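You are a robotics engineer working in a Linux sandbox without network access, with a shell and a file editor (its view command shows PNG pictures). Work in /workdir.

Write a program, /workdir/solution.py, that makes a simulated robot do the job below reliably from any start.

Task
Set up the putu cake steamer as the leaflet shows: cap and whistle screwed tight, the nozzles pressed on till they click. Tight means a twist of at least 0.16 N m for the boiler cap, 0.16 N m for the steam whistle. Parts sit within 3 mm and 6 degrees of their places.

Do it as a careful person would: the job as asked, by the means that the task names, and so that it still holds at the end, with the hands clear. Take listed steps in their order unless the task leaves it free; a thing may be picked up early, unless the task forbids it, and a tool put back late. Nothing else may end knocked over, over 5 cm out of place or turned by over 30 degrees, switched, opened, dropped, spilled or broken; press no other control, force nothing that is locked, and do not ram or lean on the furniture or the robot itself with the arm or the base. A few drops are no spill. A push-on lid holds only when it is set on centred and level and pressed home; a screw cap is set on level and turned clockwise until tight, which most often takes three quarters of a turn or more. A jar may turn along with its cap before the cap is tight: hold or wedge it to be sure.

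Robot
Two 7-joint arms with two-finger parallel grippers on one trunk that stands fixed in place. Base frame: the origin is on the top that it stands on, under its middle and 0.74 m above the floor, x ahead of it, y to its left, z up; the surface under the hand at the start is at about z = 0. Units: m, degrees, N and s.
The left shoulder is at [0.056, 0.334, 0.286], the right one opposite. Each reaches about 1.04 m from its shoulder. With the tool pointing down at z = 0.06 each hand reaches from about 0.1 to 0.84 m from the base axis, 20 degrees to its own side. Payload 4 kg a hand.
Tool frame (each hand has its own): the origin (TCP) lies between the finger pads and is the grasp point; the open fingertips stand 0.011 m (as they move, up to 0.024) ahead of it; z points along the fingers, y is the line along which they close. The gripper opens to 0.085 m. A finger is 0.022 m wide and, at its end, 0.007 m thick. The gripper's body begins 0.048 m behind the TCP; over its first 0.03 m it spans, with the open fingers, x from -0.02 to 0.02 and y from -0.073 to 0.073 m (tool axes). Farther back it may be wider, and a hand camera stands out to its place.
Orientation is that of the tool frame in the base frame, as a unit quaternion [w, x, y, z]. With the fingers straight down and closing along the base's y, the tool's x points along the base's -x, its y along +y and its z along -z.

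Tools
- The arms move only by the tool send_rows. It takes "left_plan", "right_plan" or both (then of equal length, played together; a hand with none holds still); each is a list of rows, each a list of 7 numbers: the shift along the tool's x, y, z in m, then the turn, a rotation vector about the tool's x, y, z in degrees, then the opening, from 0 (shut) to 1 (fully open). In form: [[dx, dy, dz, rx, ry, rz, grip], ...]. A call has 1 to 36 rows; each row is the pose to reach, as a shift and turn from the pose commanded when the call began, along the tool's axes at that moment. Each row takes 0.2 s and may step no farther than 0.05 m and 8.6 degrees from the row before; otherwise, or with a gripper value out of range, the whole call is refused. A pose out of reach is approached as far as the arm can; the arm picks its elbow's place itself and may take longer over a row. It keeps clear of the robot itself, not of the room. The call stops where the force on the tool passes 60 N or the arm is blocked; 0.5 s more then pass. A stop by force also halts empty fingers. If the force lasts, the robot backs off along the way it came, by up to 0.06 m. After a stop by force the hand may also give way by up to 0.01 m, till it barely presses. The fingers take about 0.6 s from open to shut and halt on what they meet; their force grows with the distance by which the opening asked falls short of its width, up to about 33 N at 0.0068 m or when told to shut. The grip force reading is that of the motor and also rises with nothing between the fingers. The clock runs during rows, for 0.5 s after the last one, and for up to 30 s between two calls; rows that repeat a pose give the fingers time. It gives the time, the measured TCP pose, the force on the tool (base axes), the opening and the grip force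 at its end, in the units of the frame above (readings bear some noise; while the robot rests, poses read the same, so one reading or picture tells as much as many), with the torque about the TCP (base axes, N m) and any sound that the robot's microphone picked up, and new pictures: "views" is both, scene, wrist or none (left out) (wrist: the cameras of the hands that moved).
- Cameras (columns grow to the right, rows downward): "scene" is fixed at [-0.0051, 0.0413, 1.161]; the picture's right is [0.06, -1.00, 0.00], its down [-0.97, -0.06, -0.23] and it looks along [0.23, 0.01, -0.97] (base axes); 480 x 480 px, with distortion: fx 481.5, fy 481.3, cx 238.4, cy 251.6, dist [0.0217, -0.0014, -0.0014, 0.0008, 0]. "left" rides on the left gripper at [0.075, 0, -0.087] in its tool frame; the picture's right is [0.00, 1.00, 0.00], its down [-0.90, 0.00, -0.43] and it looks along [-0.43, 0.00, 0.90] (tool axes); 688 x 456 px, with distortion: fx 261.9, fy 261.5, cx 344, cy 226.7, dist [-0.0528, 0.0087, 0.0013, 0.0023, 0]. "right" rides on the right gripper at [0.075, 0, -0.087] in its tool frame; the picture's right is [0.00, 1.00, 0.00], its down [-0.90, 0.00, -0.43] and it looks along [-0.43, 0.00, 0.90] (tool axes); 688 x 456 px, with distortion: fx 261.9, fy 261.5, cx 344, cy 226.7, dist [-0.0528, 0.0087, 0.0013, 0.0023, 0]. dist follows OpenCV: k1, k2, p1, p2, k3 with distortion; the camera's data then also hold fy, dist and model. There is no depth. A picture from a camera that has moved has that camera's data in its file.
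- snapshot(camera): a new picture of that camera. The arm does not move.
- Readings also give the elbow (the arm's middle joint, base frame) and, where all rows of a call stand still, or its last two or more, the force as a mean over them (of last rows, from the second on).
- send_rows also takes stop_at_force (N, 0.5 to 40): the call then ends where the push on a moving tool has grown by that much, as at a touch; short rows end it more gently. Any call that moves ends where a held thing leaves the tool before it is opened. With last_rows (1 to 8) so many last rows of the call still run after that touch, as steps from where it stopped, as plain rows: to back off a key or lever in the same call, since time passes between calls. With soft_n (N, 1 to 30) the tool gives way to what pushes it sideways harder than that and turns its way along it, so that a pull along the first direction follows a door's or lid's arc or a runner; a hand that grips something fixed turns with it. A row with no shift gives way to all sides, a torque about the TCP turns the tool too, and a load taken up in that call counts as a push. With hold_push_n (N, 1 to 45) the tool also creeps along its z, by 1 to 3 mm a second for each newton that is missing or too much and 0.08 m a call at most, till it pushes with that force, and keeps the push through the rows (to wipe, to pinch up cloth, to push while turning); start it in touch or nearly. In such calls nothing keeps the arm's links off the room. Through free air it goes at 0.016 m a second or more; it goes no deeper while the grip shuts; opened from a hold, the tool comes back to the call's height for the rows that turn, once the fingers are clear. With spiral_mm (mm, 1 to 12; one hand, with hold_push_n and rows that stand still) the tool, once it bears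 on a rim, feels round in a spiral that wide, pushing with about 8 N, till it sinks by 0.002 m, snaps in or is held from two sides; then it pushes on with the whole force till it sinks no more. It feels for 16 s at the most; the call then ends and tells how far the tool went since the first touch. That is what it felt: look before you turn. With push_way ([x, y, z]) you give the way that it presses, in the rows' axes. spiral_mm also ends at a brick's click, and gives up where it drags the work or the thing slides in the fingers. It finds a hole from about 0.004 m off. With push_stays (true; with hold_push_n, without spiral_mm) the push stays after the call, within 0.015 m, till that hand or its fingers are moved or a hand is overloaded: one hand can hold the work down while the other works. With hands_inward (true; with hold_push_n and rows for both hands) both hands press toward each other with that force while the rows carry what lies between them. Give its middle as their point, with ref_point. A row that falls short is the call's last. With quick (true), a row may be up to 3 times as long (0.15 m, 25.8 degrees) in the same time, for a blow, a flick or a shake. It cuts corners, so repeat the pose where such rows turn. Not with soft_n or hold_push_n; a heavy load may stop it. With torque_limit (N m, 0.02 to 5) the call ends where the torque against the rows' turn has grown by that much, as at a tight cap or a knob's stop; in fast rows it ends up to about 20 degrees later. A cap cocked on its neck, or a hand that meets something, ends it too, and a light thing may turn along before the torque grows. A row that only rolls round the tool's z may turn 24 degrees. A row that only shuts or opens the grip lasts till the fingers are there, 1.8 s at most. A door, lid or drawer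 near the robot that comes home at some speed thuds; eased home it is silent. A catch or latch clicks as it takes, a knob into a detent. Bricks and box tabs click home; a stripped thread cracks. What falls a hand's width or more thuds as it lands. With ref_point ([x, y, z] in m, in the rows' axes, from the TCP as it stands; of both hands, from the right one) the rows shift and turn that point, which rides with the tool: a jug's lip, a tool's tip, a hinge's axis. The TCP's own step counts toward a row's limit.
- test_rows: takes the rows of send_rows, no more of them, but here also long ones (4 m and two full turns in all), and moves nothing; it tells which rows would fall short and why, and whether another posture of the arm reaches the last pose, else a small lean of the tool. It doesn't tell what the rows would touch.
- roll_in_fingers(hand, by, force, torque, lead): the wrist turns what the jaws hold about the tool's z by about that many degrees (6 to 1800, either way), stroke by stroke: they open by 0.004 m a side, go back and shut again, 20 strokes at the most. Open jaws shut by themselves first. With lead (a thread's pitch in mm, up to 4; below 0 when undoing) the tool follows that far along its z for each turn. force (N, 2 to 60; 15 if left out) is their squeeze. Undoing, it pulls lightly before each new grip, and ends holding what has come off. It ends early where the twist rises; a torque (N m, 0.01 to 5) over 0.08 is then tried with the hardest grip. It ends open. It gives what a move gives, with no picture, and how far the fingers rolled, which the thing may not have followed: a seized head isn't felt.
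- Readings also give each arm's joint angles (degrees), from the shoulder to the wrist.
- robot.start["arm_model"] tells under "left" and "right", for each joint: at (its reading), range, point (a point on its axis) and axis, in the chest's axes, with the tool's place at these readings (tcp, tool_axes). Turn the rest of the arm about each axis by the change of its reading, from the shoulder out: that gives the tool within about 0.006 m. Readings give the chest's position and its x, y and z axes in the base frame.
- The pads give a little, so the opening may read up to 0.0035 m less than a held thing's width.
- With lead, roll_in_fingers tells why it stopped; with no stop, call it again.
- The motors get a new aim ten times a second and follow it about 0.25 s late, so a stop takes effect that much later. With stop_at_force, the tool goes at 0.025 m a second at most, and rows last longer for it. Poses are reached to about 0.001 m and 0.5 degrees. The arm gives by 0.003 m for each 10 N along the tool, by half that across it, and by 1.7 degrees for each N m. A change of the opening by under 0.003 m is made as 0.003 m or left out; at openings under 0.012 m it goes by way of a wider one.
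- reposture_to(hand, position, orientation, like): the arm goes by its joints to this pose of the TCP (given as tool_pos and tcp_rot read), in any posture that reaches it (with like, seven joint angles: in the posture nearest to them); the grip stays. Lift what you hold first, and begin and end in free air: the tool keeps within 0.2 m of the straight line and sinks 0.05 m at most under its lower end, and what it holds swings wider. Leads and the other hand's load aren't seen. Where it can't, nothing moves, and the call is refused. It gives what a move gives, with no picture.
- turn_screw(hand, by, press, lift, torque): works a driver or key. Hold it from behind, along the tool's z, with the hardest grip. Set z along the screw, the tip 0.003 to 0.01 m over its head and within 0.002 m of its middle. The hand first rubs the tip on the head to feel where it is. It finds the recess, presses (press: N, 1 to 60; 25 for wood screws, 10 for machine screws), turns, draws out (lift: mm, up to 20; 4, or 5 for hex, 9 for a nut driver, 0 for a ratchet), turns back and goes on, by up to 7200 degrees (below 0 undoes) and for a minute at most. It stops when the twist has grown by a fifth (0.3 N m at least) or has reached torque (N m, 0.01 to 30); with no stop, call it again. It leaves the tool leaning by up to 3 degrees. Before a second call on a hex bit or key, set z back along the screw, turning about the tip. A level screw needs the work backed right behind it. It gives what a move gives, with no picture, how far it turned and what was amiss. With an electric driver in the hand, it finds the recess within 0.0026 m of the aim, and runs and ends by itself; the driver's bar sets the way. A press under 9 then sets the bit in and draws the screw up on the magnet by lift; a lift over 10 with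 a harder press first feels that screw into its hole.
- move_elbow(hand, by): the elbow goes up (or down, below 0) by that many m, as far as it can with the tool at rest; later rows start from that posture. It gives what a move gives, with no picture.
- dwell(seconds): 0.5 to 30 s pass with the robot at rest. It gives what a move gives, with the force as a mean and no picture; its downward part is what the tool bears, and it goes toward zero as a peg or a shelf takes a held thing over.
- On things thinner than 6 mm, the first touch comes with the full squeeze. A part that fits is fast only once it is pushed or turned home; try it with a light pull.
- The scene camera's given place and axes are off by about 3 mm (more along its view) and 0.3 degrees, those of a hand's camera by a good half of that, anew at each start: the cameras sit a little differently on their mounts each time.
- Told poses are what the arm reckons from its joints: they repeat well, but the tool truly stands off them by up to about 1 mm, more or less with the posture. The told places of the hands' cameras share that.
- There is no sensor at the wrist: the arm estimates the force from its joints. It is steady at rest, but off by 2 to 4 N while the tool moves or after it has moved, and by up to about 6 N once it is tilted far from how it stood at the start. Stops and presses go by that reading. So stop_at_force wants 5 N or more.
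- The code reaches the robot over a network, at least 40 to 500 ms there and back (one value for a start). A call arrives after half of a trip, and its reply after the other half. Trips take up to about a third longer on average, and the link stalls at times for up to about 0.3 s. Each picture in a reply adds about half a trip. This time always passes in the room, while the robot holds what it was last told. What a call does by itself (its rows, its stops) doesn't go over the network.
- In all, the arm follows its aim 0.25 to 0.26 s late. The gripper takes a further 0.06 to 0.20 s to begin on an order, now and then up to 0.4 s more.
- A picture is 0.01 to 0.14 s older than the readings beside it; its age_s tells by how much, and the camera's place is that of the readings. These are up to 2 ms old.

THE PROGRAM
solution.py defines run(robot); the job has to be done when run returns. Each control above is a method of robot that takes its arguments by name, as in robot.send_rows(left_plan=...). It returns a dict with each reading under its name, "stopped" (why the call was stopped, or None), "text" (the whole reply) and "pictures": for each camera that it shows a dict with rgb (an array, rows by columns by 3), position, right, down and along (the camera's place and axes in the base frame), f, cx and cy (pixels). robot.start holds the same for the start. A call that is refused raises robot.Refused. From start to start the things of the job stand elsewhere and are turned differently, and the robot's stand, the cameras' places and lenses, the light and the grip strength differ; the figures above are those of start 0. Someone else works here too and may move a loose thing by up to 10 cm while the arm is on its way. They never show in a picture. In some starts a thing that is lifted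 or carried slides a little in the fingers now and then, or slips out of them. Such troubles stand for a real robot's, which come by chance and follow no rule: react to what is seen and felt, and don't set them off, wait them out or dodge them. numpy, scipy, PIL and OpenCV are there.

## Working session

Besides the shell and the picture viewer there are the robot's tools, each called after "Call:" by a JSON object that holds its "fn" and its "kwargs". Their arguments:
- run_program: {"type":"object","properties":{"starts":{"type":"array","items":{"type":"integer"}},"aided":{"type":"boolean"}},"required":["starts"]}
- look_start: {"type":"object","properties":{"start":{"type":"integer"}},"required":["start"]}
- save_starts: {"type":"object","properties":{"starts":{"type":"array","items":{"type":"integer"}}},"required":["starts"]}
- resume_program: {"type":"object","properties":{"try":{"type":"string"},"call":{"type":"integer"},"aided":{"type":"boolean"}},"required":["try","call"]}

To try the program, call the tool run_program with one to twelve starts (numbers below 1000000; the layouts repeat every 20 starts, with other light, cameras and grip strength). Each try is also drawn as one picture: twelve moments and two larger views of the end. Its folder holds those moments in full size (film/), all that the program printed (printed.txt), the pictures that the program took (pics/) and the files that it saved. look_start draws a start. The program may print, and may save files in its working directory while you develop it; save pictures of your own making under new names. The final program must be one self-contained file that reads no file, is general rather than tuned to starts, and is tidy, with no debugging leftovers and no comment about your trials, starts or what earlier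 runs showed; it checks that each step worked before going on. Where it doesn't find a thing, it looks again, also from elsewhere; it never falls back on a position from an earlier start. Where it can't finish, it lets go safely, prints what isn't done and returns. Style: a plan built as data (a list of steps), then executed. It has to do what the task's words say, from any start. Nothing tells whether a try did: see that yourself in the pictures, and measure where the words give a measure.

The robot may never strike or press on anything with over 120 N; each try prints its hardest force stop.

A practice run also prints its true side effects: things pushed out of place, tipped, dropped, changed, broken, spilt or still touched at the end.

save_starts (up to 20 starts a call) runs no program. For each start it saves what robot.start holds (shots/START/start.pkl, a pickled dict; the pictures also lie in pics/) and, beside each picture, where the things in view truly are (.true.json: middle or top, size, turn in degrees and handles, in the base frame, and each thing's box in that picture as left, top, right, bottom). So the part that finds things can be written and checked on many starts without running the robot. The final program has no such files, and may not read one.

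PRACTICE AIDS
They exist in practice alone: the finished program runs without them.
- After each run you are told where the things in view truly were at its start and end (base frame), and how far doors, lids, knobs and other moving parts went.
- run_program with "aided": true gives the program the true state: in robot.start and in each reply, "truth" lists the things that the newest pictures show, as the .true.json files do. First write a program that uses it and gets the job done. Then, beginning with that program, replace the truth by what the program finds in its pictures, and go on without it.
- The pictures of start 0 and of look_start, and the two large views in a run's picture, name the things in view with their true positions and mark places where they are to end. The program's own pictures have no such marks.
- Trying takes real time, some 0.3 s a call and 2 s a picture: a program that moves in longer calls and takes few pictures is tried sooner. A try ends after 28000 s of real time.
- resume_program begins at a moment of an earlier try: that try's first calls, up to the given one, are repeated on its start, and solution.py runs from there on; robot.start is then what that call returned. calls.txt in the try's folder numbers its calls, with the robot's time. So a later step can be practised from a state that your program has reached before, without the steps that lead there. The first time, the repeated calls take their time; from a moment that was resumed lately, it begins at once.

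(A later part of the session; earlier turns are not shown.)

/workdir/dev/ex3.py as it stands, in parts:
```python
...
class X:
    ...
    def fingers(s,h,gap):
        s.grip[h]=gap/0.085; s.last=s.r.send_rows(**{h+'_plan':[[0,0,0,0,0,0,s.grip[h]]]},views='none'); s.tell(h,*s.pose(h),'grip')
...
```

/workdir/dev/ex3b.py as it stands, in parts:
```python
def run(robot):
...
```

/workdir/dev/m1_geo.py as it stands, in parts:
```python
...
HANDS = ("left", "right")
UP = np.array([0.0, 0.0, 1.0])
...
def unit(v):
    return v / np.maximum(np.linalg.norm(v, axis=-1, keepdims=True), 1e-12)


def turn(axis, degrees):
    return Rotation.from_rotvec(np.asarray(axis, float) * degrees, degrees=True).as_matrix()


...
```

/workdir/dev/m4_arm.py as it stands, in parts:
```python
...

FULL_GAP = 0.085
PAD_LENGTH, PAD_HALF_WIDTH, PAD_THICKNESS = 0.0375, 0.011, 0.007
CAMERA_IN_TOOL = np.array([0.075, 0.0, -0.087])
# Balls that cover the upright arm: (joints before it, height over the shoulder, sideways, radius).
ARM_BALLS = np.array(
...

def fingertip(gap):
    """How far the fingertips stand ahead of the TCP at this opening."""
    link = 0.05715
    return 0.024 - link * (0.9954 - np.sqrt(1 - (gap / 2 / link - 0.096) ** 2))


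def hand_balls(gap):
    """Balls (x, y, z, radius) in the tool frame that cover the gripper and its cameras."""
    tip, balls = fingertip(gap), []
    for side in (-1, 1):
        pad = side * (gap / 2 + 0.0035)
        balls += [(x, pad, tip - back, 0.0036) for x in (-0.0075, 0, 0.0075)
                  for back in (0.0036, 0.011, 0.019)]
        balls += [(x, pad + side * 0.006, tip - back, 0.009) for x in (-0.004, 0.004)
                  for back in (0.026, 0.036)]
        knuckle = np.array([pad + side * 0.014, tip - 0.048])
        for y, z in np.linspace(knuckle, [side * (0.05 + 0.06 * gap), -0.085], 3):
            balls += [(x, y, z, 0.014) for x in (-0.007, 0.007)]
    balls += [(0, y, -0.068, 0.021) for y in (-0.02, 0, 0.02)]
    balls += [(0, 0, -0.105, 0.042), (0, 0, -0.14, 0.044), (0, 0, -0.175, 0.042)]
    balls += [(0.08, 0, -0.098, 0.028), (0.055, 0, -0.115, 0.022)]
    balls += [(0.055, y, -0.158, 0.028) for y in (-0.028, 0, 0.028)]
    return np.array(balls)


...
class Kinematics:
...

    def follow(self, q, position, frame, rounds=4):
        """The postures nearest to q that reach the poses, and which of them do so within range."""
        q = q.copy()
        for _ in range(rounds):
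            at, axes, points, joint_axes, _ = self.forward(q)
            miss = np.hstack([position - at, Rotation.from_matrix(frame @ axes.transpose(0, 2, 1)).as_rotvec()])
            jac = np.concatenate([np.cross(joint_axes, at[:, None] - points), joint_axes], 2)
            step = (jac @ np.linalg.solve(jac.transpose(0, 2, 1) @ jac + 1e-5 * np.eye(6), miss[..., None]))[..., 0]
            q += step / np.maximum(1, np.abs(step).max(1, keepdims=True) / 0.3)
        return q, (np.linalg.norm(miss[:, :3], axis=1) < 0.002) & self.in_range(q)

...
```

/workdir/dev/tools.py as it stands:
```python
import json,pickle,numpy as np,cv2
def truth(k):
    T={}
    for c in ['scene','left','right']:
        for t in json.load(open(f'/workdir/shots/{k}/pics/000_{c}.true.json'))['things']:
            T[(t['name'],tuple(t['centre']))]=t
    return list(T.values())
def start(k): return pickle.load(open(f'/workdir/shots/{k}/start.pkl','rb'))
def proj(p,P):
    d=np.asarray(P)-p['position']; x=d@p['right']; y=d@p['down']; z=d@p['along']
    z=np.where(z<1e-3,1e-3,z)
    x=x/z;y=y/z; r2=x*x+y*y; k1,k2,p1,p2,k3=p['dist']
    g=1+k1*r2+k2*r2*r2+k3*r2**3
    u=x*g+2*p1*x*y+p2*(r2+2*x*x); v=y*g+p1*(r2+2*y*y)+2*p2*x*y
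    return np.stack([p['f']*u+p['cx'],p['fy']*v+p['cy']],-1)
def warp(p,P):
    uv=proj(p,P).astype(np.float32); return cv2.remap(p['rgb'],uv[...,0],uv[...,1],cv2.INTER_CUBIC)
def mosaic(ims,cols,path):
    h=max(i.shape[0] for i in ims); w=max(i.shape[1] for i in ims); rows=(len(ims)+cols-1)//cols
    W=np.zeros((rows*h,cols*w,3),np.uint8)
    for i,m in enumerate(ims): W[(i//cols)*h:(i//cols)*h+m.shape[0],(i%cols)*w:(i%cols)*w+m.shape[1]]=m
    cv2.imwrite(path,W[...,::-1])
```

View /tmp/a.png

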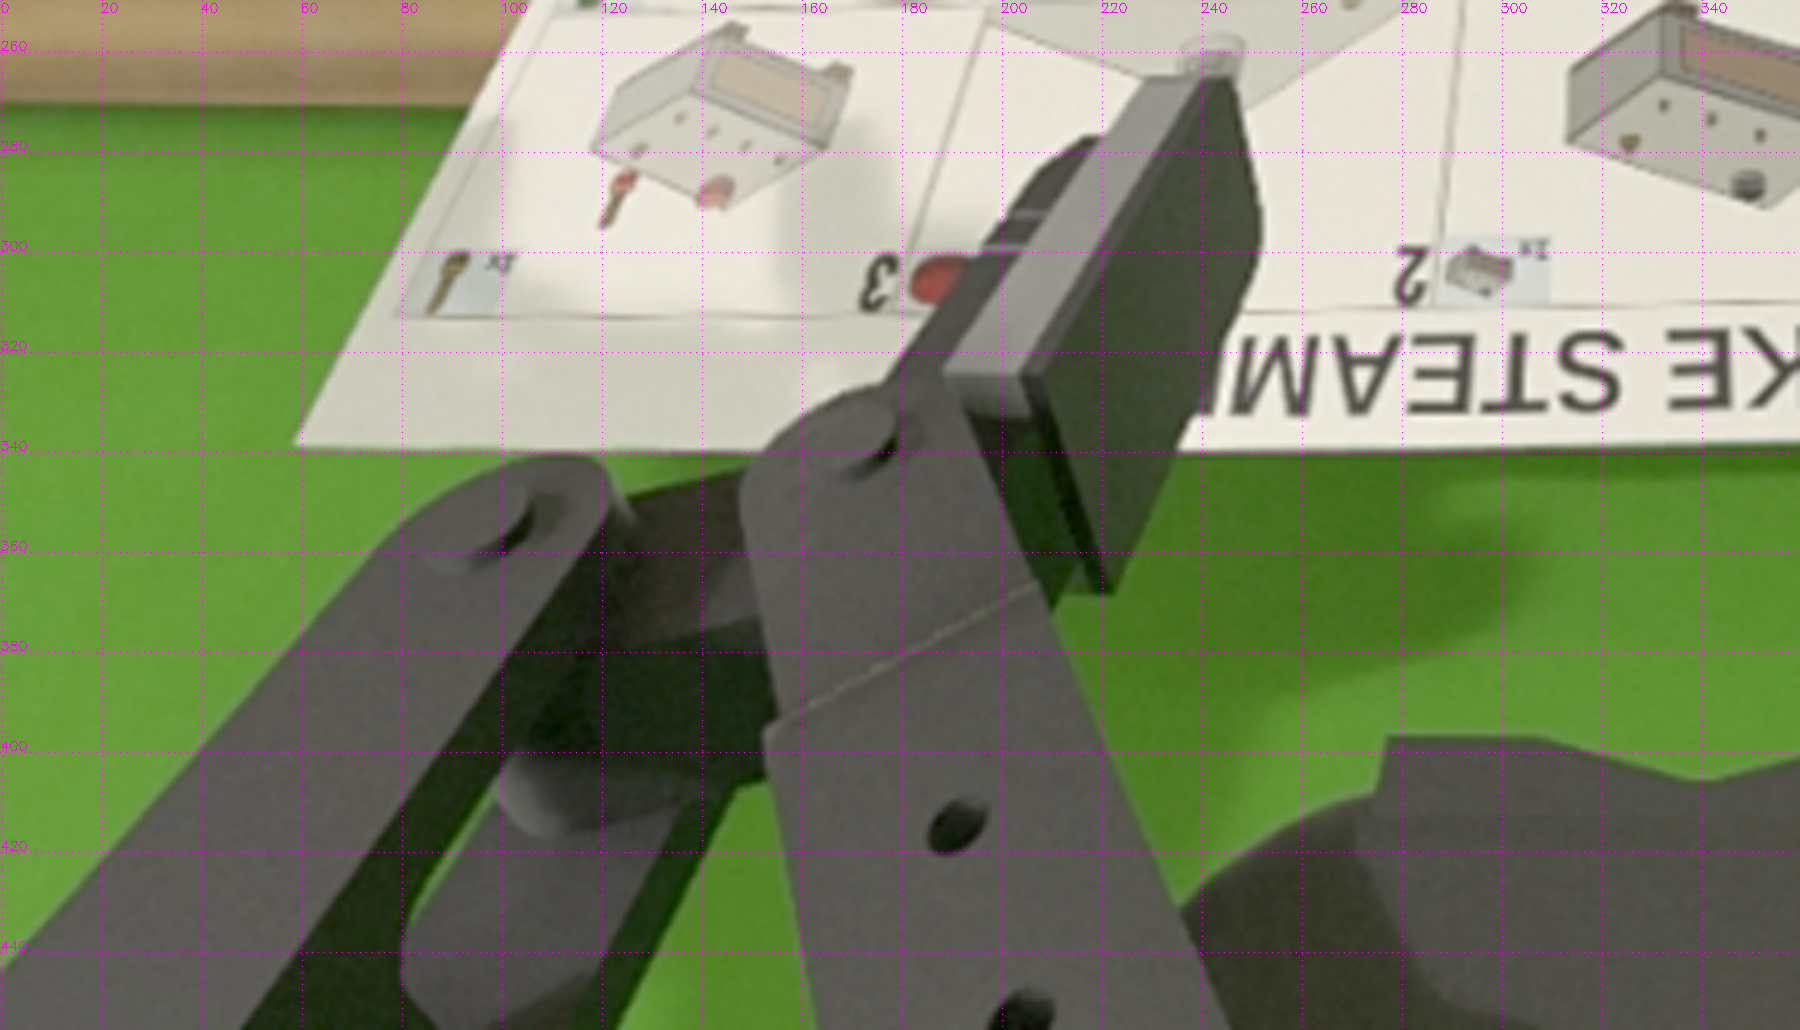

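```bash
cd /workdir; cat > dev/m2_view.py <<'E'

# ---------------------------------------------------------------- pictures and edge fitting

FULL_GAP = 0.085
CAMERA_IN_TOOL = np.array([0.075, 0.0, -0.087])
CAMERA_AXES_IN_TOOL = np.array([[0, 1, 0], [-0.9027, 0, -0.4303], [-0.4303, 0, 0.9027]])


def fingertip(gap):
    """How far the fingertips stand ahead of the TCP at this opening."""
    link = 0.05715
    return 0.0235 - link * (0.9954 - np.sqrt(1 - (gap / 2 / link - 0.096) ** 2))


def box_corners(xs, ys, zs):
    return [(x, y, z) for x in xs for y in ys for z in zs]


class View:
    """One picture of a hand's camera, with the pose and the opening of that hand."""

    def __init__(self, picture, gap, mount):
        self.rgb = picture["rgb"].astype(np.float32)
        self.lens = [picture[k] for k in ("f", "fy", "cx", "cy")] + list(picture["dist"])
        told = np.array([picture[k] for k in ("right", "down", "along")])
        self.tool = Rotation.from_matrix(told.T @ CAMERA_AXES_IN_TOOL).as_matrix()
        self.tcp = np.array(picture["position"]) - self.tool @ CAMERA_IN_TOOL
        self.gap = gap
        smooth = cv2.GaussianBlur(self.rgb, (0, 0), 0.7)
        level = cv2.GaussianBlur(self.rgb.mean(2), (0, 0), 2) + 0.15 * np.percentile(self.rgb, 90)
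        gx, gy = (cv2.Scharr(smooth, -1, i, 1 - i) / (32 * level[..., None]) for i in (1, 0))
        self.tensor = np.dstack([(gx * gx).sum(2), (gx * gy).sum(2), (gy * gy).sum(2)])
        self.remount(mount)

    def remount(self, mount):
        """Applies the camera's shift and turn on its mount, both in the tool's axes."""
        self.eye = self.tcp + self.tool @ (CAMERA_IN_TOOL + mount[:3])
        self.axes = CAMERA_AXES_IN_TOOL @ (self.tool @ turn(mount[3:], 1)).T
        self.open = np.zeros(self.rgb.shape[:2], np.float32)
        self.open[3:-3, 3:-3] = 1
        for corners in self.gripper_blocks():
            hull = cv2.convexHull(self.project(self.tcp + np.array(corners) @ self.tool.T).astype(np.float32))
            cv2.fillConvexPoly(self.open, np.round(hull).astype(np.int32), 0)
        self.open = cv2.erode(self.open, np.ones((5, 5)))

    def gripper_blocks(self):
        half, tip = self.gap / 2, fingertip(self.gap)
        yield box_corners((-0.02, 0.02), (-0.07, 0.07), (-0.052, -0.075))
        for s in (-1, 1):
            joint = box_corners((-0.0195, 0.0195), (s * (half + 0.002), s * (half + 0.02)), [tip - 0.046])
            yield box_corners((-0.011, 0.011), (s * half, s * (half + 0.007)), (tip, tip - 0.038))
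            yield box_corners((-0.008, 0.008), (s * half, s * (half + 0.015)), (tip - 0.004, tip - 0.046))
            yield joint + box_corners((-0.0195, 0.0195), (s * 0.006, s * 0.06), [-0.078])
            yield box_corners((-0.014, 0.014), (s * (half + 0.005), s * (half + 0.036)), (tip - 0.04, -0.078))

    def project(self, points):
        f, fy, cx, cy, k1, k2, p1, p2, k3 = self.lens
        local = (points - self.eye) @ self.axes.T
        depth = np.maximum(local[..., 2], 0.4 * np.hypot(local[..., 0], local[..., 1]) + 1e-6)
        x, y = local[..., 0] / depth, local[..., 1] / depth
        r2 = x * x + y * y
        gain = 1 + r2 * (k1 + r2 * (k2 + r2 * k3))
        return np.stack([cx + f * (x * gain + 2 * p1 * x * y + p2 * (r2 + 2 * x * x)),
                         cy + fy * (y * gain + p1 * (r2 + 2 * y * y) + 2 * p2 * x * y)], -1)

    @staticmethod
    def sample(image, pixels, how=cv2.INTER_LINEAR):
        flat = pixels.reshape(-1, 2).astype(np.float32)
        rows = np.resize(flat, (len(flat) // 1024 + 1, 1024, 2))
        values = cv2.remap(image, rows, None, how).reshape(-1, *image.shape[2:])
        return values[:len(flat)].reshape(pixels.shape[:-1] + image.shape[2:])

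    def sees(self, points):
        return self.sample(self.open, self.project(points)) > 0.99

    def colours(self, points):
        return self.sample(self.rgb, self.project(points))

    def normals(self, points, tangents):
        along = unit(self.project(points + 1e-4 * tangents) - self.project(points))
        return np.stack([-along[..., 1], along[..., 0]], -1)

    def contrast(self, pixels, normals, how=cv2.INTER_LINEAR):
        """The picture's gradient along the normals, less the gradient square to them."""
        xx, xy, yy = np.moveaxis(self.sample(self.tensor, pixels, how), -1, 0)
        nx, ny = normals[..., 0], normals[..., 1]
        across = np.maximum(xx * nx * nx + 2 * xy * nx * ny + yy * ny * ny, 0)
        return np.sqrt(across) - np.sqrt(np.maximum(xx + yy - across, 0))

    def evidence(self, pixels, normals):
        """From 0 to 1: how clearly an edge with this normal runs through each pixel."""
        contrast = np.maximum(self.contrast(pixels, normals), 0) ** 2
        return contrast / (contrast + 0.04 ** 2)

    def trace(self, pixels, normals, reach):
        """The distance along each normal to the likeliest edge within reach, and its weight."""
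        steps = np.arange(-reach - 0.5, reach + 0.6, 0.5)
        profile = self.contrast(pixels[:, None] + normals[:, None] * steps[:, None], normals[:, None],
                                cv2.INTER_CUBIC)
        before, here, after = profile[:, :-2], profile[:, 1:-1], profile[:, 2:]
        peaks = np.where((here >= before) & (here > after) & (here > 0.02), here, 0)
        best = np.argmax(np.sqrt(peaks) * np.exp(-(steps[1:-1] / reach) ** 2), 1)
        a, b, c, peak = (v[np.arange(len(best)), best] for v in (before, here, after, peaks))
        offset = steps[1:-1][best] + 0.25 * (a - c) / np.minimum(a - 2 * b + c, -1e-9)
        return np.where(peak > 0, offset, 0), peak ** 2 / (peak ** 2 + 0.04 ** 2)


class Outline:
    """A shape given by straight edges that are always in sight."""

    def __init__(self, segments, spacing):
        runs = [np.linspace(a, b, int(np.linalg.norm(b - a) / spacing) + 2) for a, b in segments]
        self.points = np.vstack(runs)
        self.tangents = np.vstack([np.tile(unit(run[-1] - run[0]), (len(run), 1)) for run in runs])

    def edges(self, _eye):
        return self.points, self.tangents


def visible_edges(view, shape, origin, frame, hidden=None):
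    """The shape's edge points and tangents that the view shows, in the shape's own axes."""
    points, tangents = shape.edges((view.eye - origin) @ frame)
    if hidden is not False:
        placed = origin + points @ frame.T
        shown = view.sees(placed)
        if hidden:
            shown &= ~hidden(view, placed)
        points, tangents = points[shown], tangents[shown]
    return points, tangents


@dataclass
class Fit:
    values: np.ndarray
    support: float
    count: int


def fit_edges(views, bodies, spread, start=None, reaches=(3, 2, 1.5, 1.5), hidden=None):
    """Fits the values that place some shapes to the edges in the views.

    bodies(values, view) lists (shape, origin, frame); spread tells how far each value is expected
    to be from zero. hidden(view, points) marks points that something else covers; if it is False,
    not even the gripper does. The result's support is the share of the edges that were found.
    """
    spread = np.asarray(spread, float)
    values = np.zeros(len(spread)) if start is None else np.array(start, float)
    support, count = 0.0, 0
    for reach in reaches:
        misses, weights, slopes = [], [], []
        for view in views:
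            nudged = [bodies(values + step, view) for step in np.diag(spread * 1e-3)]
            for i, (shape, origin, frame) in enumerate(bodies(values, view)):
                points, tangents = visible_edges(view, shape, origin, frame, hidden)
                if len(points) == 0:
                    continue
                placed = origin + points @ frame.T
                pixels, normals = view.project(placed), view.normals(placed, tangents @ frame.T)
                miss, weight = view.trace(pixels, normals, reach)
                moved = view.project(np.array([n[i][1] + points @ n[i][2].T for n in nudged]))
                slopes.append(((moved - pixels) * normals).sum(2).T * 1e3)
                misses.append(miss)
                weights.append(weight)
        if not misses:
            return Fit(values, 0.0, 0)
        miss, weight, slope = np.concatenate(misses), np.concatenate(weights), np.vstack(slopes)
        step = np.zeros(len(spread))
        for width in (reach / 1.5, reach / 2.5, reach / 3):
            trust = weight / (1 + ((miss - slope @ step) / width) ** 2) ** 2
            step = np.linalg.solve(slope.T @ (slope * trust[:, None]) + np.eye(len(spread)),
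                                   slope.T @ (miss * trust) - values / spread)
        values = values + step * spread
        support, count = float(np.mean(weight * np.exp(-((miss - slope @ step) / 0.9) ** 2))), len(miss)
    return Fit(values, support, count)


def best_shift(views, bodies, shifts, hidden=None):
    """The shift of the shapes that lays most of their edges on edges in the views, and that share."""
    total, count = np.zeros(len(shifts)), 0
    for view in views:
        for shape, origin, frame in bodies(view):
            points, tangents = visible_edges(view, shape, origin, frame, hidden)
            if len(points):
                placed = origin + points @ frame.T
                normals = view.normals(placed, tangents @ frame.T)
                total += view.evidence(view.project(placed + shifts[:, None]), normals).sum(1)
                count += len(points)
    return shifts[total.argmax()], total.max() / max(count, 1)


def grid(step, *half_sizes):
    axes = [np.arange(-round(h / step), round(h / step) + 1) * step for h in half_sizes]
    return np.stack(np.meshgrid(*axes, indexing="ij"), -1).reshape(-1, len(axes))

E
python3 - <<'E'
import re
s=open('/workdir/dev/m4_arm.py').read()
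s=s.replace('''FULL_GAP = 0.085
PAD_LENGTH, PAD_HALF_WIDTH, PAD_THICKNESS = 0.0375, 0.011, 0.007
CAMERA_IN_TOOL = np.array([0.075, 0.0, -0.087])
''','')
a=s.index('def fingertip'); b=s.index('def hand_balls'); s=s[:a]+s[b:]
open('/workdir/dev/m4_arm.py','w').write(s)
E
cat > dev/learn_grip.py <<'E'
import sys; sys.path.insert(0,'/workdir/dev')
from tools import *
for m in('m1_geo','m2_view'): exec(open(f'/workdir/dev/{m}.py').read())
np.set_printoptions(precision=2,suppress=True,linewidth=200)
V=[View(s['pictures'][h],s[h+'_finger_gap'],np.zeros(6)) for s in map(start,range(40)) for h in HANDS]
v=V[18]
def ray(uv):
    K=np.array([[v.lens[0],0,v.lens[2]],[0,v.lens[1],v.lens[3]],[0,0,1]])
    x=cv2.undistortPoints(np.array([[uv]],float),K,np.array(v.lens[4:]))[0,0]
    return np.r_[x,1]@CAMERA_AXES_IN_TOOL
def at(uv,axis,val):
    d=ray(uv); return CAMERA_IN_TOOL+d*(val-CAMERA_IN_TOOL[axis])/d[axis]
S=[((230,265),(244,265),0,.011),((247,269),(251.5,292),1,-.0425),((249.5,305),(224,364),1,-.0425),((226,268),(192,320),0,.011),((239,268),(207,320),0,.011),((191,324),(202,324),0,.011),
   ((204,288),(180,322),0,.007),((213,379),(243,450),0,.0195),((72,361),(15,427),0,.0135),((280,397),(303,397),0,.016),((312,398),(335,404),0,.016),((242,425),(258,414),0,.036)]
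seg=np.array([[at(a,k,x),at(b,k,x)] for a,b,k,x in S])
M=np.array([1,-1,1])
def shape(seg): return Outline(np.vstack([seg,seg*M]),0.0015)
def body(sh):
    def f(x,view):
        Rm=turn(x[3:],1).T
        return [(sh,view.tcp+view.tool@(CAMERA_IN_TOOL-Rm@(CAMERA_IN_TOOL+x[:3])),view.tool@Rm)]
    return f
SP=[.002]*3+[.2]*3
X=np.zeros((len(V),6))
for it in range(7):
    sh=shape(seg); sup=[]
    for i,v in enumerate(V):
        if it in(0,2):
            d,_=best_shift([v],lambda v:[(sh,v.tcp,v.tool)],grid(0.0007,.0056,.0056,.0056)@v.tool.T,False); X[i]=np.r_[-d@v.tool,0,0,0]
        f=fit_edges([v],body(sh),SP,X[i],(4,3,2,1.5),False); X[i]=f.values; sup.append(f.support)
    print(it,'sup',np.percentile(sup,[0,10,50]),'mean',X.mean(0)*[1e3,1e3,1e3,1,1,1],'sd',X.std(0)*[1e3,1e3,1e3,1,1,1])
    if it==6: break
    # joint bundle
    obs=[]
    for i,v in enumerate(V):
        _,o,R=body(sh)(X[i],v)[0]
        for j in range(len(seg)):
            for m in(1,-1):
                mm=np.array([1,m,1]); n=int(np.linalg.norm(seg[j,1]-seg[j,0])/0.003)+2; t=np.linspace(0,1,n)[:,None]
                P=o+((seg[j,0]*(1-t)+seg[j,1]*t)*mm)@R.T; T=np.tile(R@unit((seg[j,1]-seg[j,0])*mm),(n,1))
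                px=v.project(P); nn=v.normals(P,T); d,w=v.trace(px,nn,3 if it<2 else 2)
                Js=np.zeros((n,6)); Jx=np.zeros((n,6))
                for a in range(3):
                    g=((v.project(P+R[:,a]*mm[a]*1e-5)-px)*nn).sum(1)/1e-5; Js[:,a]=g*(1-t[:,0]); Js[:,3+a]=g*t[:,0]
                    Jx[:,a]=-g*mm[a]
                    e=np.zeros(3); e[a]=1; Jx[:,3+a]=((v.project(P-np.cross(v.tool@e,P-v.eye)*1e-5)-px)*nn).sum(1)/1e-5*np.pi/180
                obs.append((i,j,d,w,Js,Jx))
    ns=seg.size; N=ns+X.size; H=np.zeros((N,N)); b=np.zeros(N)
    for i,j,d,w,Js,Jx in obs:
        idx=np.r_[j*6+np.arange(6),ns+i*6+np.arange(6)]; J=np.hstack([Js,Jx]); w=w/(1+(d/0.8)**2)**2*4
        H[np.ix_(idx,idx)]+=J.T@(J*w[:,None]); b[idx]+=J.T@(w*d)
    pw=np.tile(1/np.array([.0017]*3+[.17]*3)**2,len(V)); H[np.arange(ns,N),np.arange(ns,N)]+=pw; b[ns:]-=pw*X.ravel()
    H[np.arange(ns),np.arange(ns)]+=1/0.003**2
    for j,(a_,b_,k,x) in enumerate(S):
        for e in(0,1):
            hard=[(k,x)] if j<6 else []
            if j==2: hard.append((0,-.011))
            for k2,x2 in hard:
                q=j*6+e*3+k2; H[q,q]+=1/0.00003**2; b[q]+=(x2-seg[j,e,k2])/0.00003**2
    st=np.linalg.solve(H,b); seg+=st[:ns].reshape(seg.shape); X+=st[ns:].reshape(X.shape)
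print(np.round(seg*1000,2).reshape(-1,6)); np.save('/tmp/seg.npy',seg); np.save('/tmp/X.npy',X)
res={}
for i,j,d,w,Js,Jx in obs: res.setdefault(j,[]).append(np.median(d[w>0.3]) if (w>0.3).any() else np.nan)
print([round(float(np.nanstd(r)),2) for r in res.values()])
print(X[:8]*[1e3,1e3,1e3,1,1,1])
E
python3 dev/learn_grip.py
```

```text
0 sup [0.51 0.53 0.56] mean [ 1.49  0.17 -1.34 -0.03  0.01 -0.02] sd [1.31 0.95 1.83 0.08 0.06 0.09]
1 sup [0.75 0.78 0.81] mean [-0.69  0.06 -0.04 -0.07  0.   -0.05] sd [1.31 0.89 1.74 0.08 0.07 0.1 ]
2 sup [0.76 0.81 0.84] mean [-0.63  0.04 -0.01 -0.08 -0.01 -0.05] sd [1.32 0.92 1.75 0.08 0.08 0.1 ]
3 sup [0.75 0.8  0.84] mean [-0.63  0.04  0.   -0.08 -0.02 -0.05] sd [1.33 0.92 1.76 0.08 0.08 0.1 ]
4 sup [0.75 0.8  0.84] mean [-0.63  0.04  0.01 -0.08 -0.02 -0.05] sd [1.33 0.92 1.76 0.08 0.08 0.1 ]
5 sup [0.75 0.8  0.84] mean [-0.62  0.04  0.01 -0.08 -0.02 -0.05] sd [1.33 0.92 1.76 0.08 0.08 0.1 ]
6 sup [0.75 0.8  0.84] mean [-0.62  0.04  0.01 -0.08 -0.02 -0.05] sd [1.33 0.93 1.76 0.08 0.08 0.1 ]
[[ 11.   -50.08   7.08  11.   -43.83   7.1 ]
 [  9.43 -42.5   10.67  -3.24 -42.5   10.75]
 [-10.99 -42.52  -0.89 -11.   -42.51 -28.58]
 [ 11.   -48.79   5.92  11.   -48.97 -24.18]
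 [ 11.   -43.7    5.95  11.   -43.73 -24.12]
 [ 11.   -49.64 -26.97  11.   -46.01 -26.61]
 [  6.28 -56.12  -2.73   6.83 -55.74 -21.37]
 [ 16.83 -28.9  -49.56  16.59 -17.39 -62.9 ]
 [ 11.53 -73.63 -42.29  11.27 -71.83 -58.76]
 [  9.93 -14.35 -48.37   9.92  -9.15 -48.36]
 [  9.95  -6.23 -48.82   9.76  -1.02 -50.11]
 [ 32.99 -15.26 -67.11  30.26 -15.98 -65.68]]
[0.34, 0.19, 0.2, 0.14, 0.08, 0.21, 0.16, 0.22, 0.08, 0.17, 0.12, 1.18]
[[-1.01 -0.08  1.45 -0.2   0.01  0.02]
 [-0.24 -0.89 -0.42 -0.1   0.05 -0.08]
 [-0.55  2.   -1.09  0.   -0.05 -0.16]
 [-1.47 -1.52  1.21 -0.08 -0.05  0.05]
 [ 2.76  0.92 -1.46 -0.09 -0.22 -0.06]
 [-0.38 -0.51 -1.69 -0.17 -0.02  0.08]
 [-1.67 -0.37  0.45 -0.04  0.07 -0.13]
 [-1.34  0.61  0.75 -0.01 -0.11 -0.  ]]
```

```bash
cd /workdir; python3 - <<'E'
s=open('dev/m2_view.py').read()
s=s.replace('''[picture[k] for k in ("f", "fy", "cx", "cy")] + list(picture["dist"])''','''[picture["f"], picture["fy"], picture["cx"] - 0.5, picture["cy"] - 0.5, *picture["dist"]]''')
open('dev/m2_view.py','w').write(s)
s=open('dev/learn_grip.py').read()
s=s.replace(",((242,425),(258,414),0,.036)]","]").replace("hard=[(k,x)] if j<6 else []","hard=[(k,x)] if j in(1,2) else []").replace("            if j==2: hard.append((0,-.011))\n","").replace("range(7):","range(12):").replace("it==6","it==11").replace("    print(it,","    if it>9: print(it,")
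s=s.replace("seg=np.array([[at(a,k,x),at(b,k,x)] for a,b,k,x in S])","seg=np.load('/tmp/seg.npy')[:11]")
s=s.replace("    st=np.linalg.solve(H,b)","""    for a in range(6):
        idx=ns+a+6*np.arange(len(V)); w=1/([.0001]*3+[.01]*3)[a]**2/len(V)**2*(a in(0,2,4)); H[np.ix_(idx,idx)]+=w*100; b[idx]-=w*100*X[:,a].sum()
    st=np.linalg.solve(H,b)""")
open('dev/learn_grip.py','w').write(s)
E
python3 dev/learn_grip.py
```

```text
10 sup [0.77 0.83 0.87] mean [ 0.    0.02  0.01  0.01 -0.   -0.03] sd [1.33 0.92 1.76 0.08 0.08 0.1 ]
11 sup [0.77 0.83 0.87] mean [ 0.    0.02  0.01  0.   -0.   -0.03] sd [1.33 0.92 1.76 0.08 0.08 0.1 ]
[[ 14.23 -48.     2.85  11.19 -44.23   7.43]
 [  9.43 -42.5   10.68  -3.24 -42.5   10.64]
 [-10.49 -42.5   -0.91 -10.51 -42.5  -28.62]
 [ 10.99 -49.15   5.88  11.98 -48.6  -24.06]
 [ 11.23 -43.85   5.95  11.15 -43.96 -24.1 ]
 [ 11.13 -49.69 -26.58  11.56 -46.01 -26.75]
 [  6.63 -56.21  -2.74   7.16 -55.87 -21.39]
 [ 17.3  -28.92 -49.58  17.08 -17.36 -62.96]
 [ 12.02 -73.65 -42.38  11.86 -71.75 -59.01]
 [ 10.35 -14.35 -48.36  10.4   -9.15 -48.39]
 [ 10.41  -6.21 -48.83  10.22  -1.01 -50.12]]
[0.35, 0.19, 0.2, 0.14, 0.08, 0.21, 0.16, 0.23, 0.08, 0.17, 0.12]
[[-0.38 -0.09  1.45 -0.12  0.02  0.04]
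 [ 0.36 -0.89 -0.45  0.    0.08 -0.05]
 [ 0.05  1.88 -1.15  0.03  0.   -0.16]
 [-0.86 -1.54  1.19  0.01 -0.02  0.08]
 [ 3.36  0.83 -1.52 -0.03 -0.16 -0.05]
 [ 0.25 -0.53 -1.7  -0.08 -0.01  0.11]
 [-1.04 -0.39  0.46  0.04  0.07 -0.11]
 [-0.72  0.59  0.74  0.07 -0.09  0.02]]
```

```bash
cd /workdir; sed -i 's/return 0.0235 - link/return 0.024 - link/' dev/m2_view.py; cat >> dev/m2_view.py <<'E'

# Straight edges of one half of the open gripper, in mm in the tool frame.
GRIPPER_EDGES = np.array([
    [[9.3, -42.5, 10.68], [-3.4, -42.5, 10.64]], [[-10.65, -42.5, -0.91], [-10.65, -42.5, -28.62]],
    [[10.84, -49.15, 5.88], [11.83, -48.6, -24.06]], [[11.08, -43.85, 5.95], [11.0, -43.96, -24.1]],
    [[10.98, -49.69, -26.58], [11.41, -46.01, -26.75]], [[6.48, -56.21, -2.74], [7.01, -55.87, -21.39]],
    [[17.15, -28.92, -49.58], [16.93, -17.36, -62.96]], [[11.87, -73.65, -42.38], [11.71, -71.75, -59.01]],
    [[10.2, -14.35, -48.36], [10.25, -9.15, -48.39]], [[10.26, -6.21, -48.83], [10.07, -1.01, -50.12]]]) / 1000
GRIPPER = Outline(np.vstack([GRIPPER_EDGES, GRIPPER_EDGES * [1, -1, 1]]), 0.0015)


def find_mount(views):
    """How a hand's camera sits on its mount, from pictures that show the hand's open fingers."""
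    def gripper(mount, view):
        back = turn(mount[3:], 1).T
        origin = CAMERA_IN_TOOL - back @ (CAMERA_IN_TOOL + mount[:3])
        return [(GRIPPER, view.tcp + view.tool @ origin, view.tool @ back)]

    shifts, votes = grid(0.0007, 0.0063, 0.0063, 0.0063), []
    for view in views:
        view.remount(np.zeros(6))
        shift, _ = best_shift([view], lambda v: gripper(np.zeros(6), v), shifts @ view.tool.T, False)
        votes.append(-shift @ view.tool)
    start = np.r_[np.median(votes, 0), 0, 0, 0]
    mount = fit_edges(views, gripper, [0.002] * 3 + [0.12] * 3, start, (4, 3, 2, 1.5), False).values
    for view in views:
        view.remount(mount)
    return mount

E
cat > dev/m3_shapes.py <<'E'

# ---------------------------------------------------------------- the things of the job

class Solid:
    """A solid of revolution about its z axis, given by its profile of (radius, height) in mm."""

    def __init__(self, profile, bore=0.0, marks=(), faint=()):
        self.profile, self.bore = np.array(profile) / 1000, bore / 1000
        self.height, self.radius = self.profile[-1, 1], self.profile[:, 0].max()
        rings = [r for r in profile if r not in faint] + list(marks)
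        self.rings = np.array(rings + ([(bore, 0), (bore, profile[-1][1])] if bore else [])) / 1000

    def radius_at(self, z):
        heights = self.profile[:, 1] + 1e-7 * np.arange(len(self.profile))
        return np.interp(z, heights, self.profile[:, 0], left=0, right=0)

    def blocks(self, points, eye):
        """Which points the solid hides from the eye."""
        steps = np.geomspace(0.001, 0.09, 22)[:, None]
        along = points[:, None] + unit(eye - points)[:, None] * steps
        r, z = np.hypot(along[..., 0], along[..., 1]), along[..., 2]
        solid = np.minimum(self.radius_at(z - 2e-4), self.radius_at(z + 2e-4))
        return ((r < solid - 1e-4) & (r > self.bore * 1.01 - 1e-9)).any(1)

    def edges(self, eye):
        points, tangents = [], []
        for r, z in self.rings:
            a = np.linspace(0, 2 * np.pi, int(10 + r * 2000), endpoint=False)
            points.append(np.c_[r * np.cos(a), r * np.sin(a), np.full_like(a, z)])
            tangents.append(np.c_[-np.sin(a), np.cos(a), 0 * a])
        for (r0, z0), (r1, z1) in zip(self.profile, self.profile[1:]):
            if r0 == r1 and np.hypot(*eye[:2]) > 1.2 * r0:
                z = np.linspace(z0, z1, int((z1 - z0) / 0.0025) + 3)[1:-1]
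                for side in (-1, 1):
                    a = np.arctan2(eye[1], eye[0]) + side * np.arccos(r0 / np.hypot(*eye[:2]))
                    points.append(np.c_[r0 * np.cos(a) + 0 * z, r0 * np.sin(a) + 0 * z, z])
                    tangents.append(np.tile(UP, (len(z), 1)))
        points, tangents = np.vstack(points), np.vstack(tangents)
        shown = ~self.blocks(points, eye)
        return points[shown], tangents[shown]

    def skin(self, eye):
        """Points on the faces that the eye sees."""
        outline = np.vstack([[self.bore, 0], self.profile, [self.bore, self.height]])
        run = np.r_[0, np.cumsum(np.linalg.norm(np.diff(outline, axis=0), axis=1) * (outline[1:, 0] + outline[:-1, 0]) + 1e-9)]
        at = (np.arange(300) + 0.5) / 300 * run[-1]
        r, z, a = np.interp(at, run, outline[:, 0]), np.interp(at, run, outline[:, 1]), np.arange(300) * 2.39996
        points = np.c_[r * np.cos(a), r * np.sin(a), z]
        return points[~self.blocks(points, eye)]

E
cat > dev/learn_boiler.py <<'E'
import sys,glob; sys.path.insert(0,'/workdir/dev')
from tools import *
for m in('m1_geo','m2_view','m3_shapes'): exec(open(f'/workdir/dev/{m}.py').read())
np.set_printoptions(precision=2,suppress=True,linewidth=200)
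L=lambda n:pickle.load(open(n,'rb'))
V=[View(L(f)['pic'],0.0851,np.zeros(6)) for f in sorted(glob.glob('runs/004*/boil*.pkl'))+['runs/002_start0/b0.pkl','runs/002_start0/b1.pkl','runs/002_start0/t0.pkl']]
for v in V[:5]: print(find_mount([v])*[1e3,1e3,1e3,1,1,1])
print(find_mount(V)*[1e3,1e3,1e3,1,1,1])
R=turn(UP,96); c=np.array([0.27,0.039,0])
a,b=np.meshgrid(np.arange(-.14,.14,.0003),np.arange(.1,-.1,-.0003))
ims=[]
for i in(0,1):
  for z in (0.115,):
    m=V[i].colours(c+np.stack([-b*0+a,b,a*0+z],-1)@R.T).astype(np.uint8)
    for x in range(-140,140,10): m[::4,int((x+140)/.3)]=(255,0,255) if x%50 else (0,255,255)
    for y in range(-90,101,10): m[int((100-y)/.3),::4]=(255,0,255) if y%50 else (0,255,255)
    ims.append(m)
for i,P,w in [(4,(-.09,-.04,.12),.012),(5,(-.09,-.04,.12),.012),(6,(-.03,-.04,.12),.012),(4,(-.075,.045,.125),.024),(5,(-.075,.045,.125),.024),(1,(.08,.045,.122),.018),(6,(.08,.045,.122),.018),(4,(.08,.045,.122),.018)]:
    p=c+R@np.array(P); e=unit(np.cross(UP,V[i].eye-p)); a,b=np.meshgrid(np.linspace(-w,w,460),np.linspace(w,-w,330))
    ims.append(V[i].sample(V[i].rgb,V[i].project(p+a[...,None]*e*1.4+b[...,None]*UP),cv2.INTER_CUBIC).clip(0,255).astype(np.uint8))
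mosaic(ims[2:],4,'/tmp/b.png'); B=cv2.imread('/tmp/b.png')[...,::-1]
mosaic([np.hstack(ims[:2]),B],1,'/tmp/a.png')
E
python3 dev/learn_boiler.py
```

```text
[ 0.3  -0.92 -0.45  0.02  0.07 -0.06]
[ 0.31 -0.91 -0.45 -0.01  0.05 -0.05]
[ 0.32 -0.9  -0.45  0.03  0.05 -0.06]
[ 0.31 -0.9  -0.45  0.01  0.05 -0.06]
[ 0.36 -0.85 -0.45  0.02  0.05 -0.02]
[ 0.25 -0.9  -0.47  0.02  0.09 -0.07]
```

View /tmp/a.png

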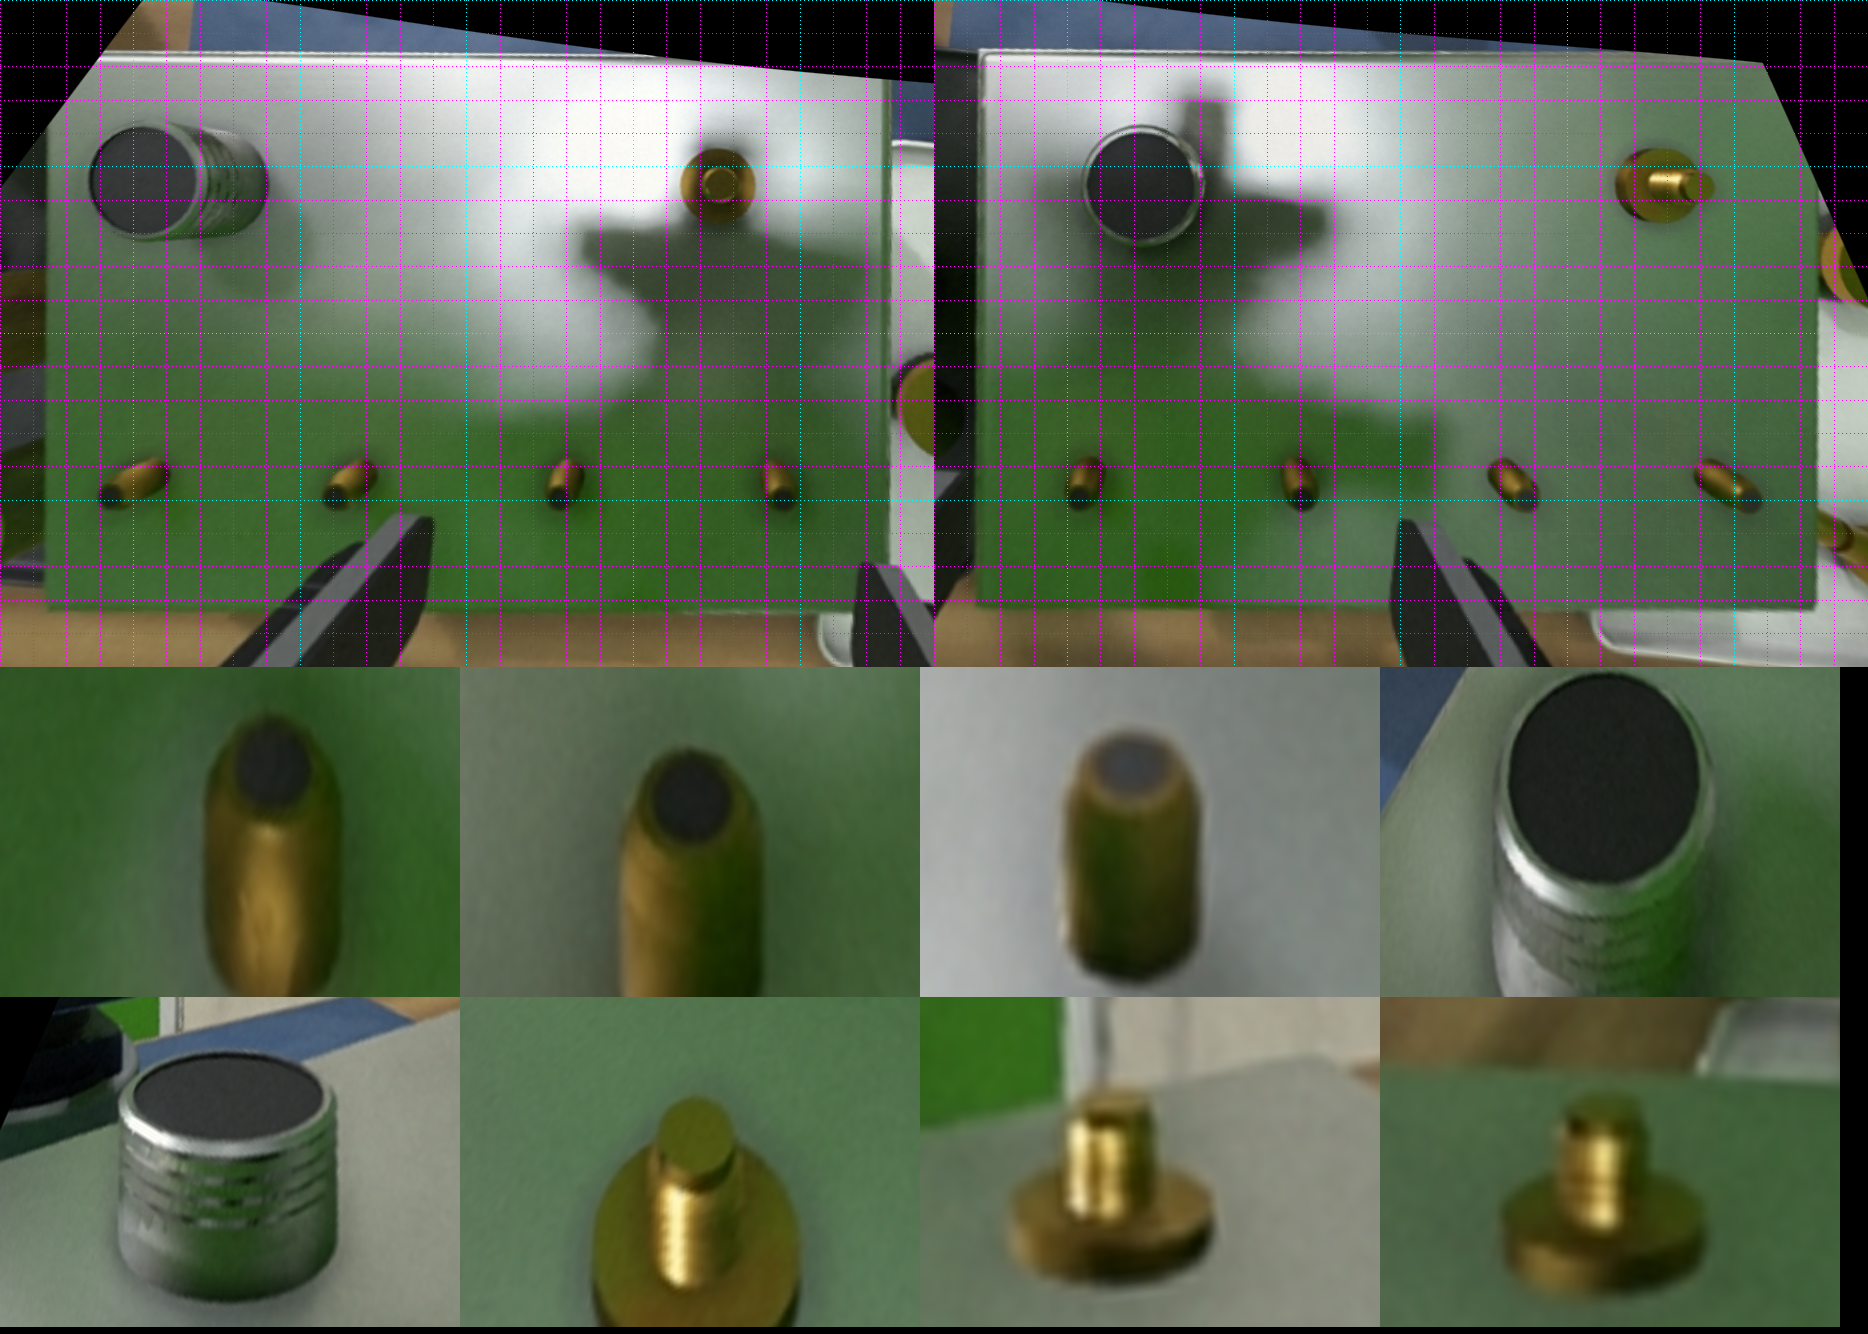

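```bash
cd /workdir; cat > dev/learn_boiler.py <<'E'
import sys,glob; sys.path.insert(0,'/workdir/dev')
from tools import *
for m in('m1_geo','m2_view','m3_shapes'): exec(open(f'/workdir/dev/{m}.py').read())
np.set_printoptions(precision=2,suppress=True,linewidth=200)
L=lambda n:pickle.load(open(n,'rb'))
V=[View(L(f)['pic'],0.0851,np.zeros(6)) for f in sorted(glob.glob('runs/004*/boil*.pkl'))+['runs/002_start0/b0.pkl','runs/002_start0/b1.pkl','runs/002_start0/t0.pkl']]
find_mount(V)
class Ring:
    def __init__(s,r): s.r=r/1000
    def edges(s,eye):
        a=np.linspace(0,2*np.pi,int(12+s.r*2500),endpoint=False); return np.c_[s.r*np.cos(a),s.r*np.sin(a),0*a],np.c_[-np.sin(a),np.cos(a),0*a]
def cyl(r,h,faint): return Solid([(r,0),(r,h)],faint=[[(r,0),(r,h)][i] for i in faint])
C=np.array([[-1,-1,0],[1,-1,0],[1,1,0],[-1,1,0]])*[.127,.084,0]
plate=Outline([(C[i],C[(i+1)%4]) for i in range(4)],0.005)
items=[('plate',plate,(0,0,112)),('neckdark',Ring(15),(-75,45,135)),('neck',cyl(17,20,[1]),(-75,45,112)),('flange',cyl(11,4,[]),(75,45,112)),('stud',cyl(4.7,9,[0,1]),(75,45,116)),('studtop',Ring(3.8),(75,45,128))]
for x in(-90,-30,30,90): items+=[(f'stub{x}',cyl(4.6,10,[1]),(x,-42,112)),(f'dark{x}',Ring(2.6),(x,-42,125))]
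R=turn(UP,96); c=np.array([0.27,0.039,0])
out=[]
for n,sh,p in items:
    def b(x,v): return [(sh,c+R@(np.array(p)/1000+x[:3]),R@turn(UP,x[5])@np.diag([1+x[3],1+x[3]+x[4],1]))]
    d,_=best_shift(V,lambda v:b(np.zeros(6),v),grid(.0005,.003,.003,.003))
    f=fit_edges(V,b,[.003]*3+[.1,.1 if n=='plate' else 1e-6,1 if n=='plate' else 1e-6],np.r_[d@R,0,0,0],(3,2,2,1.5,1.5))
    print(n,np.array(p)+f.values[:3]*1000,'scale',(1+f.values[3]).round(3),f.values[4:].round(3),round(f.support,2)); out.append((sh,*b(f.values,None)[0][1:]))
def draw(v,bodies,S=3):
    m=cv2.resize(v.rgb.astype(np.uint8),None,fx=S,fy=S,interpolation=cv2.INTER_CUBIC)
    for sh,o,R in bodies:
        P,_=visible_edges(v,sh,o,R)
        for u in (v.project(o+P@R.T)+.5)*S-.5: cv2.circle(m,tuple(u.round().astype(int)),1,(255,0,255),-1)
    return m
mosaic([draw(V[5],out)[:700,700:2000],draw(V[6],out)[100:800,500:1800]],1,'/tmp/a.png')
E
python3 dev/learn_boiler.py
```

```text
plate [ -0.64   1.05 114.44] scale 0.995 [ 0.   -0.31] 0.51
neckdark [-73.84  45.15 134.52] scale 0.991 [0. 0.] 0.5
neck [-75.1   45.24 115.4 ] scale 0.947 [ 0. -0.] 0.66
flange [ 75.    44.54 115.08] scale 0.992 [0. 0.] 0.68
stud [ 74.95  44.5  116.  ] scale 1.026 [-0.  0.] 0.51
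studtop [ 76.    44.5  129.05] scale 1.033 [ 0. -0.] 0.47
stub-90 [-93.4  -41.41 115.1 ] scale 1.056 [0. 0.] 0.71
dark-90 [-93.51 -41.55 126.76] scale 1.105 [0. 0.] 0.65
stub-30 [-31.43 -41.66 114.97] scale 1.045 [ 0. -0.] 0.63
dark-30 [-31.76 -41.96 126.55] scale 1.094 [0. 0.] 0.65
stub30 [ 30.64 -42.07 114.94] scale 1.057 [-0.  0.] 0.68
dark30 [ 30.28 -42.55 126.63] scale 1.044 [ 0. -0.] 0.66
stub90 [ 92.58 -42.38 114.83] scale 1.065 [ 0. -0.] 0.75
dark90 [ 92.62 -43.11 126.3 ] scale 1.062 [ 0. -0.] 0.62
```

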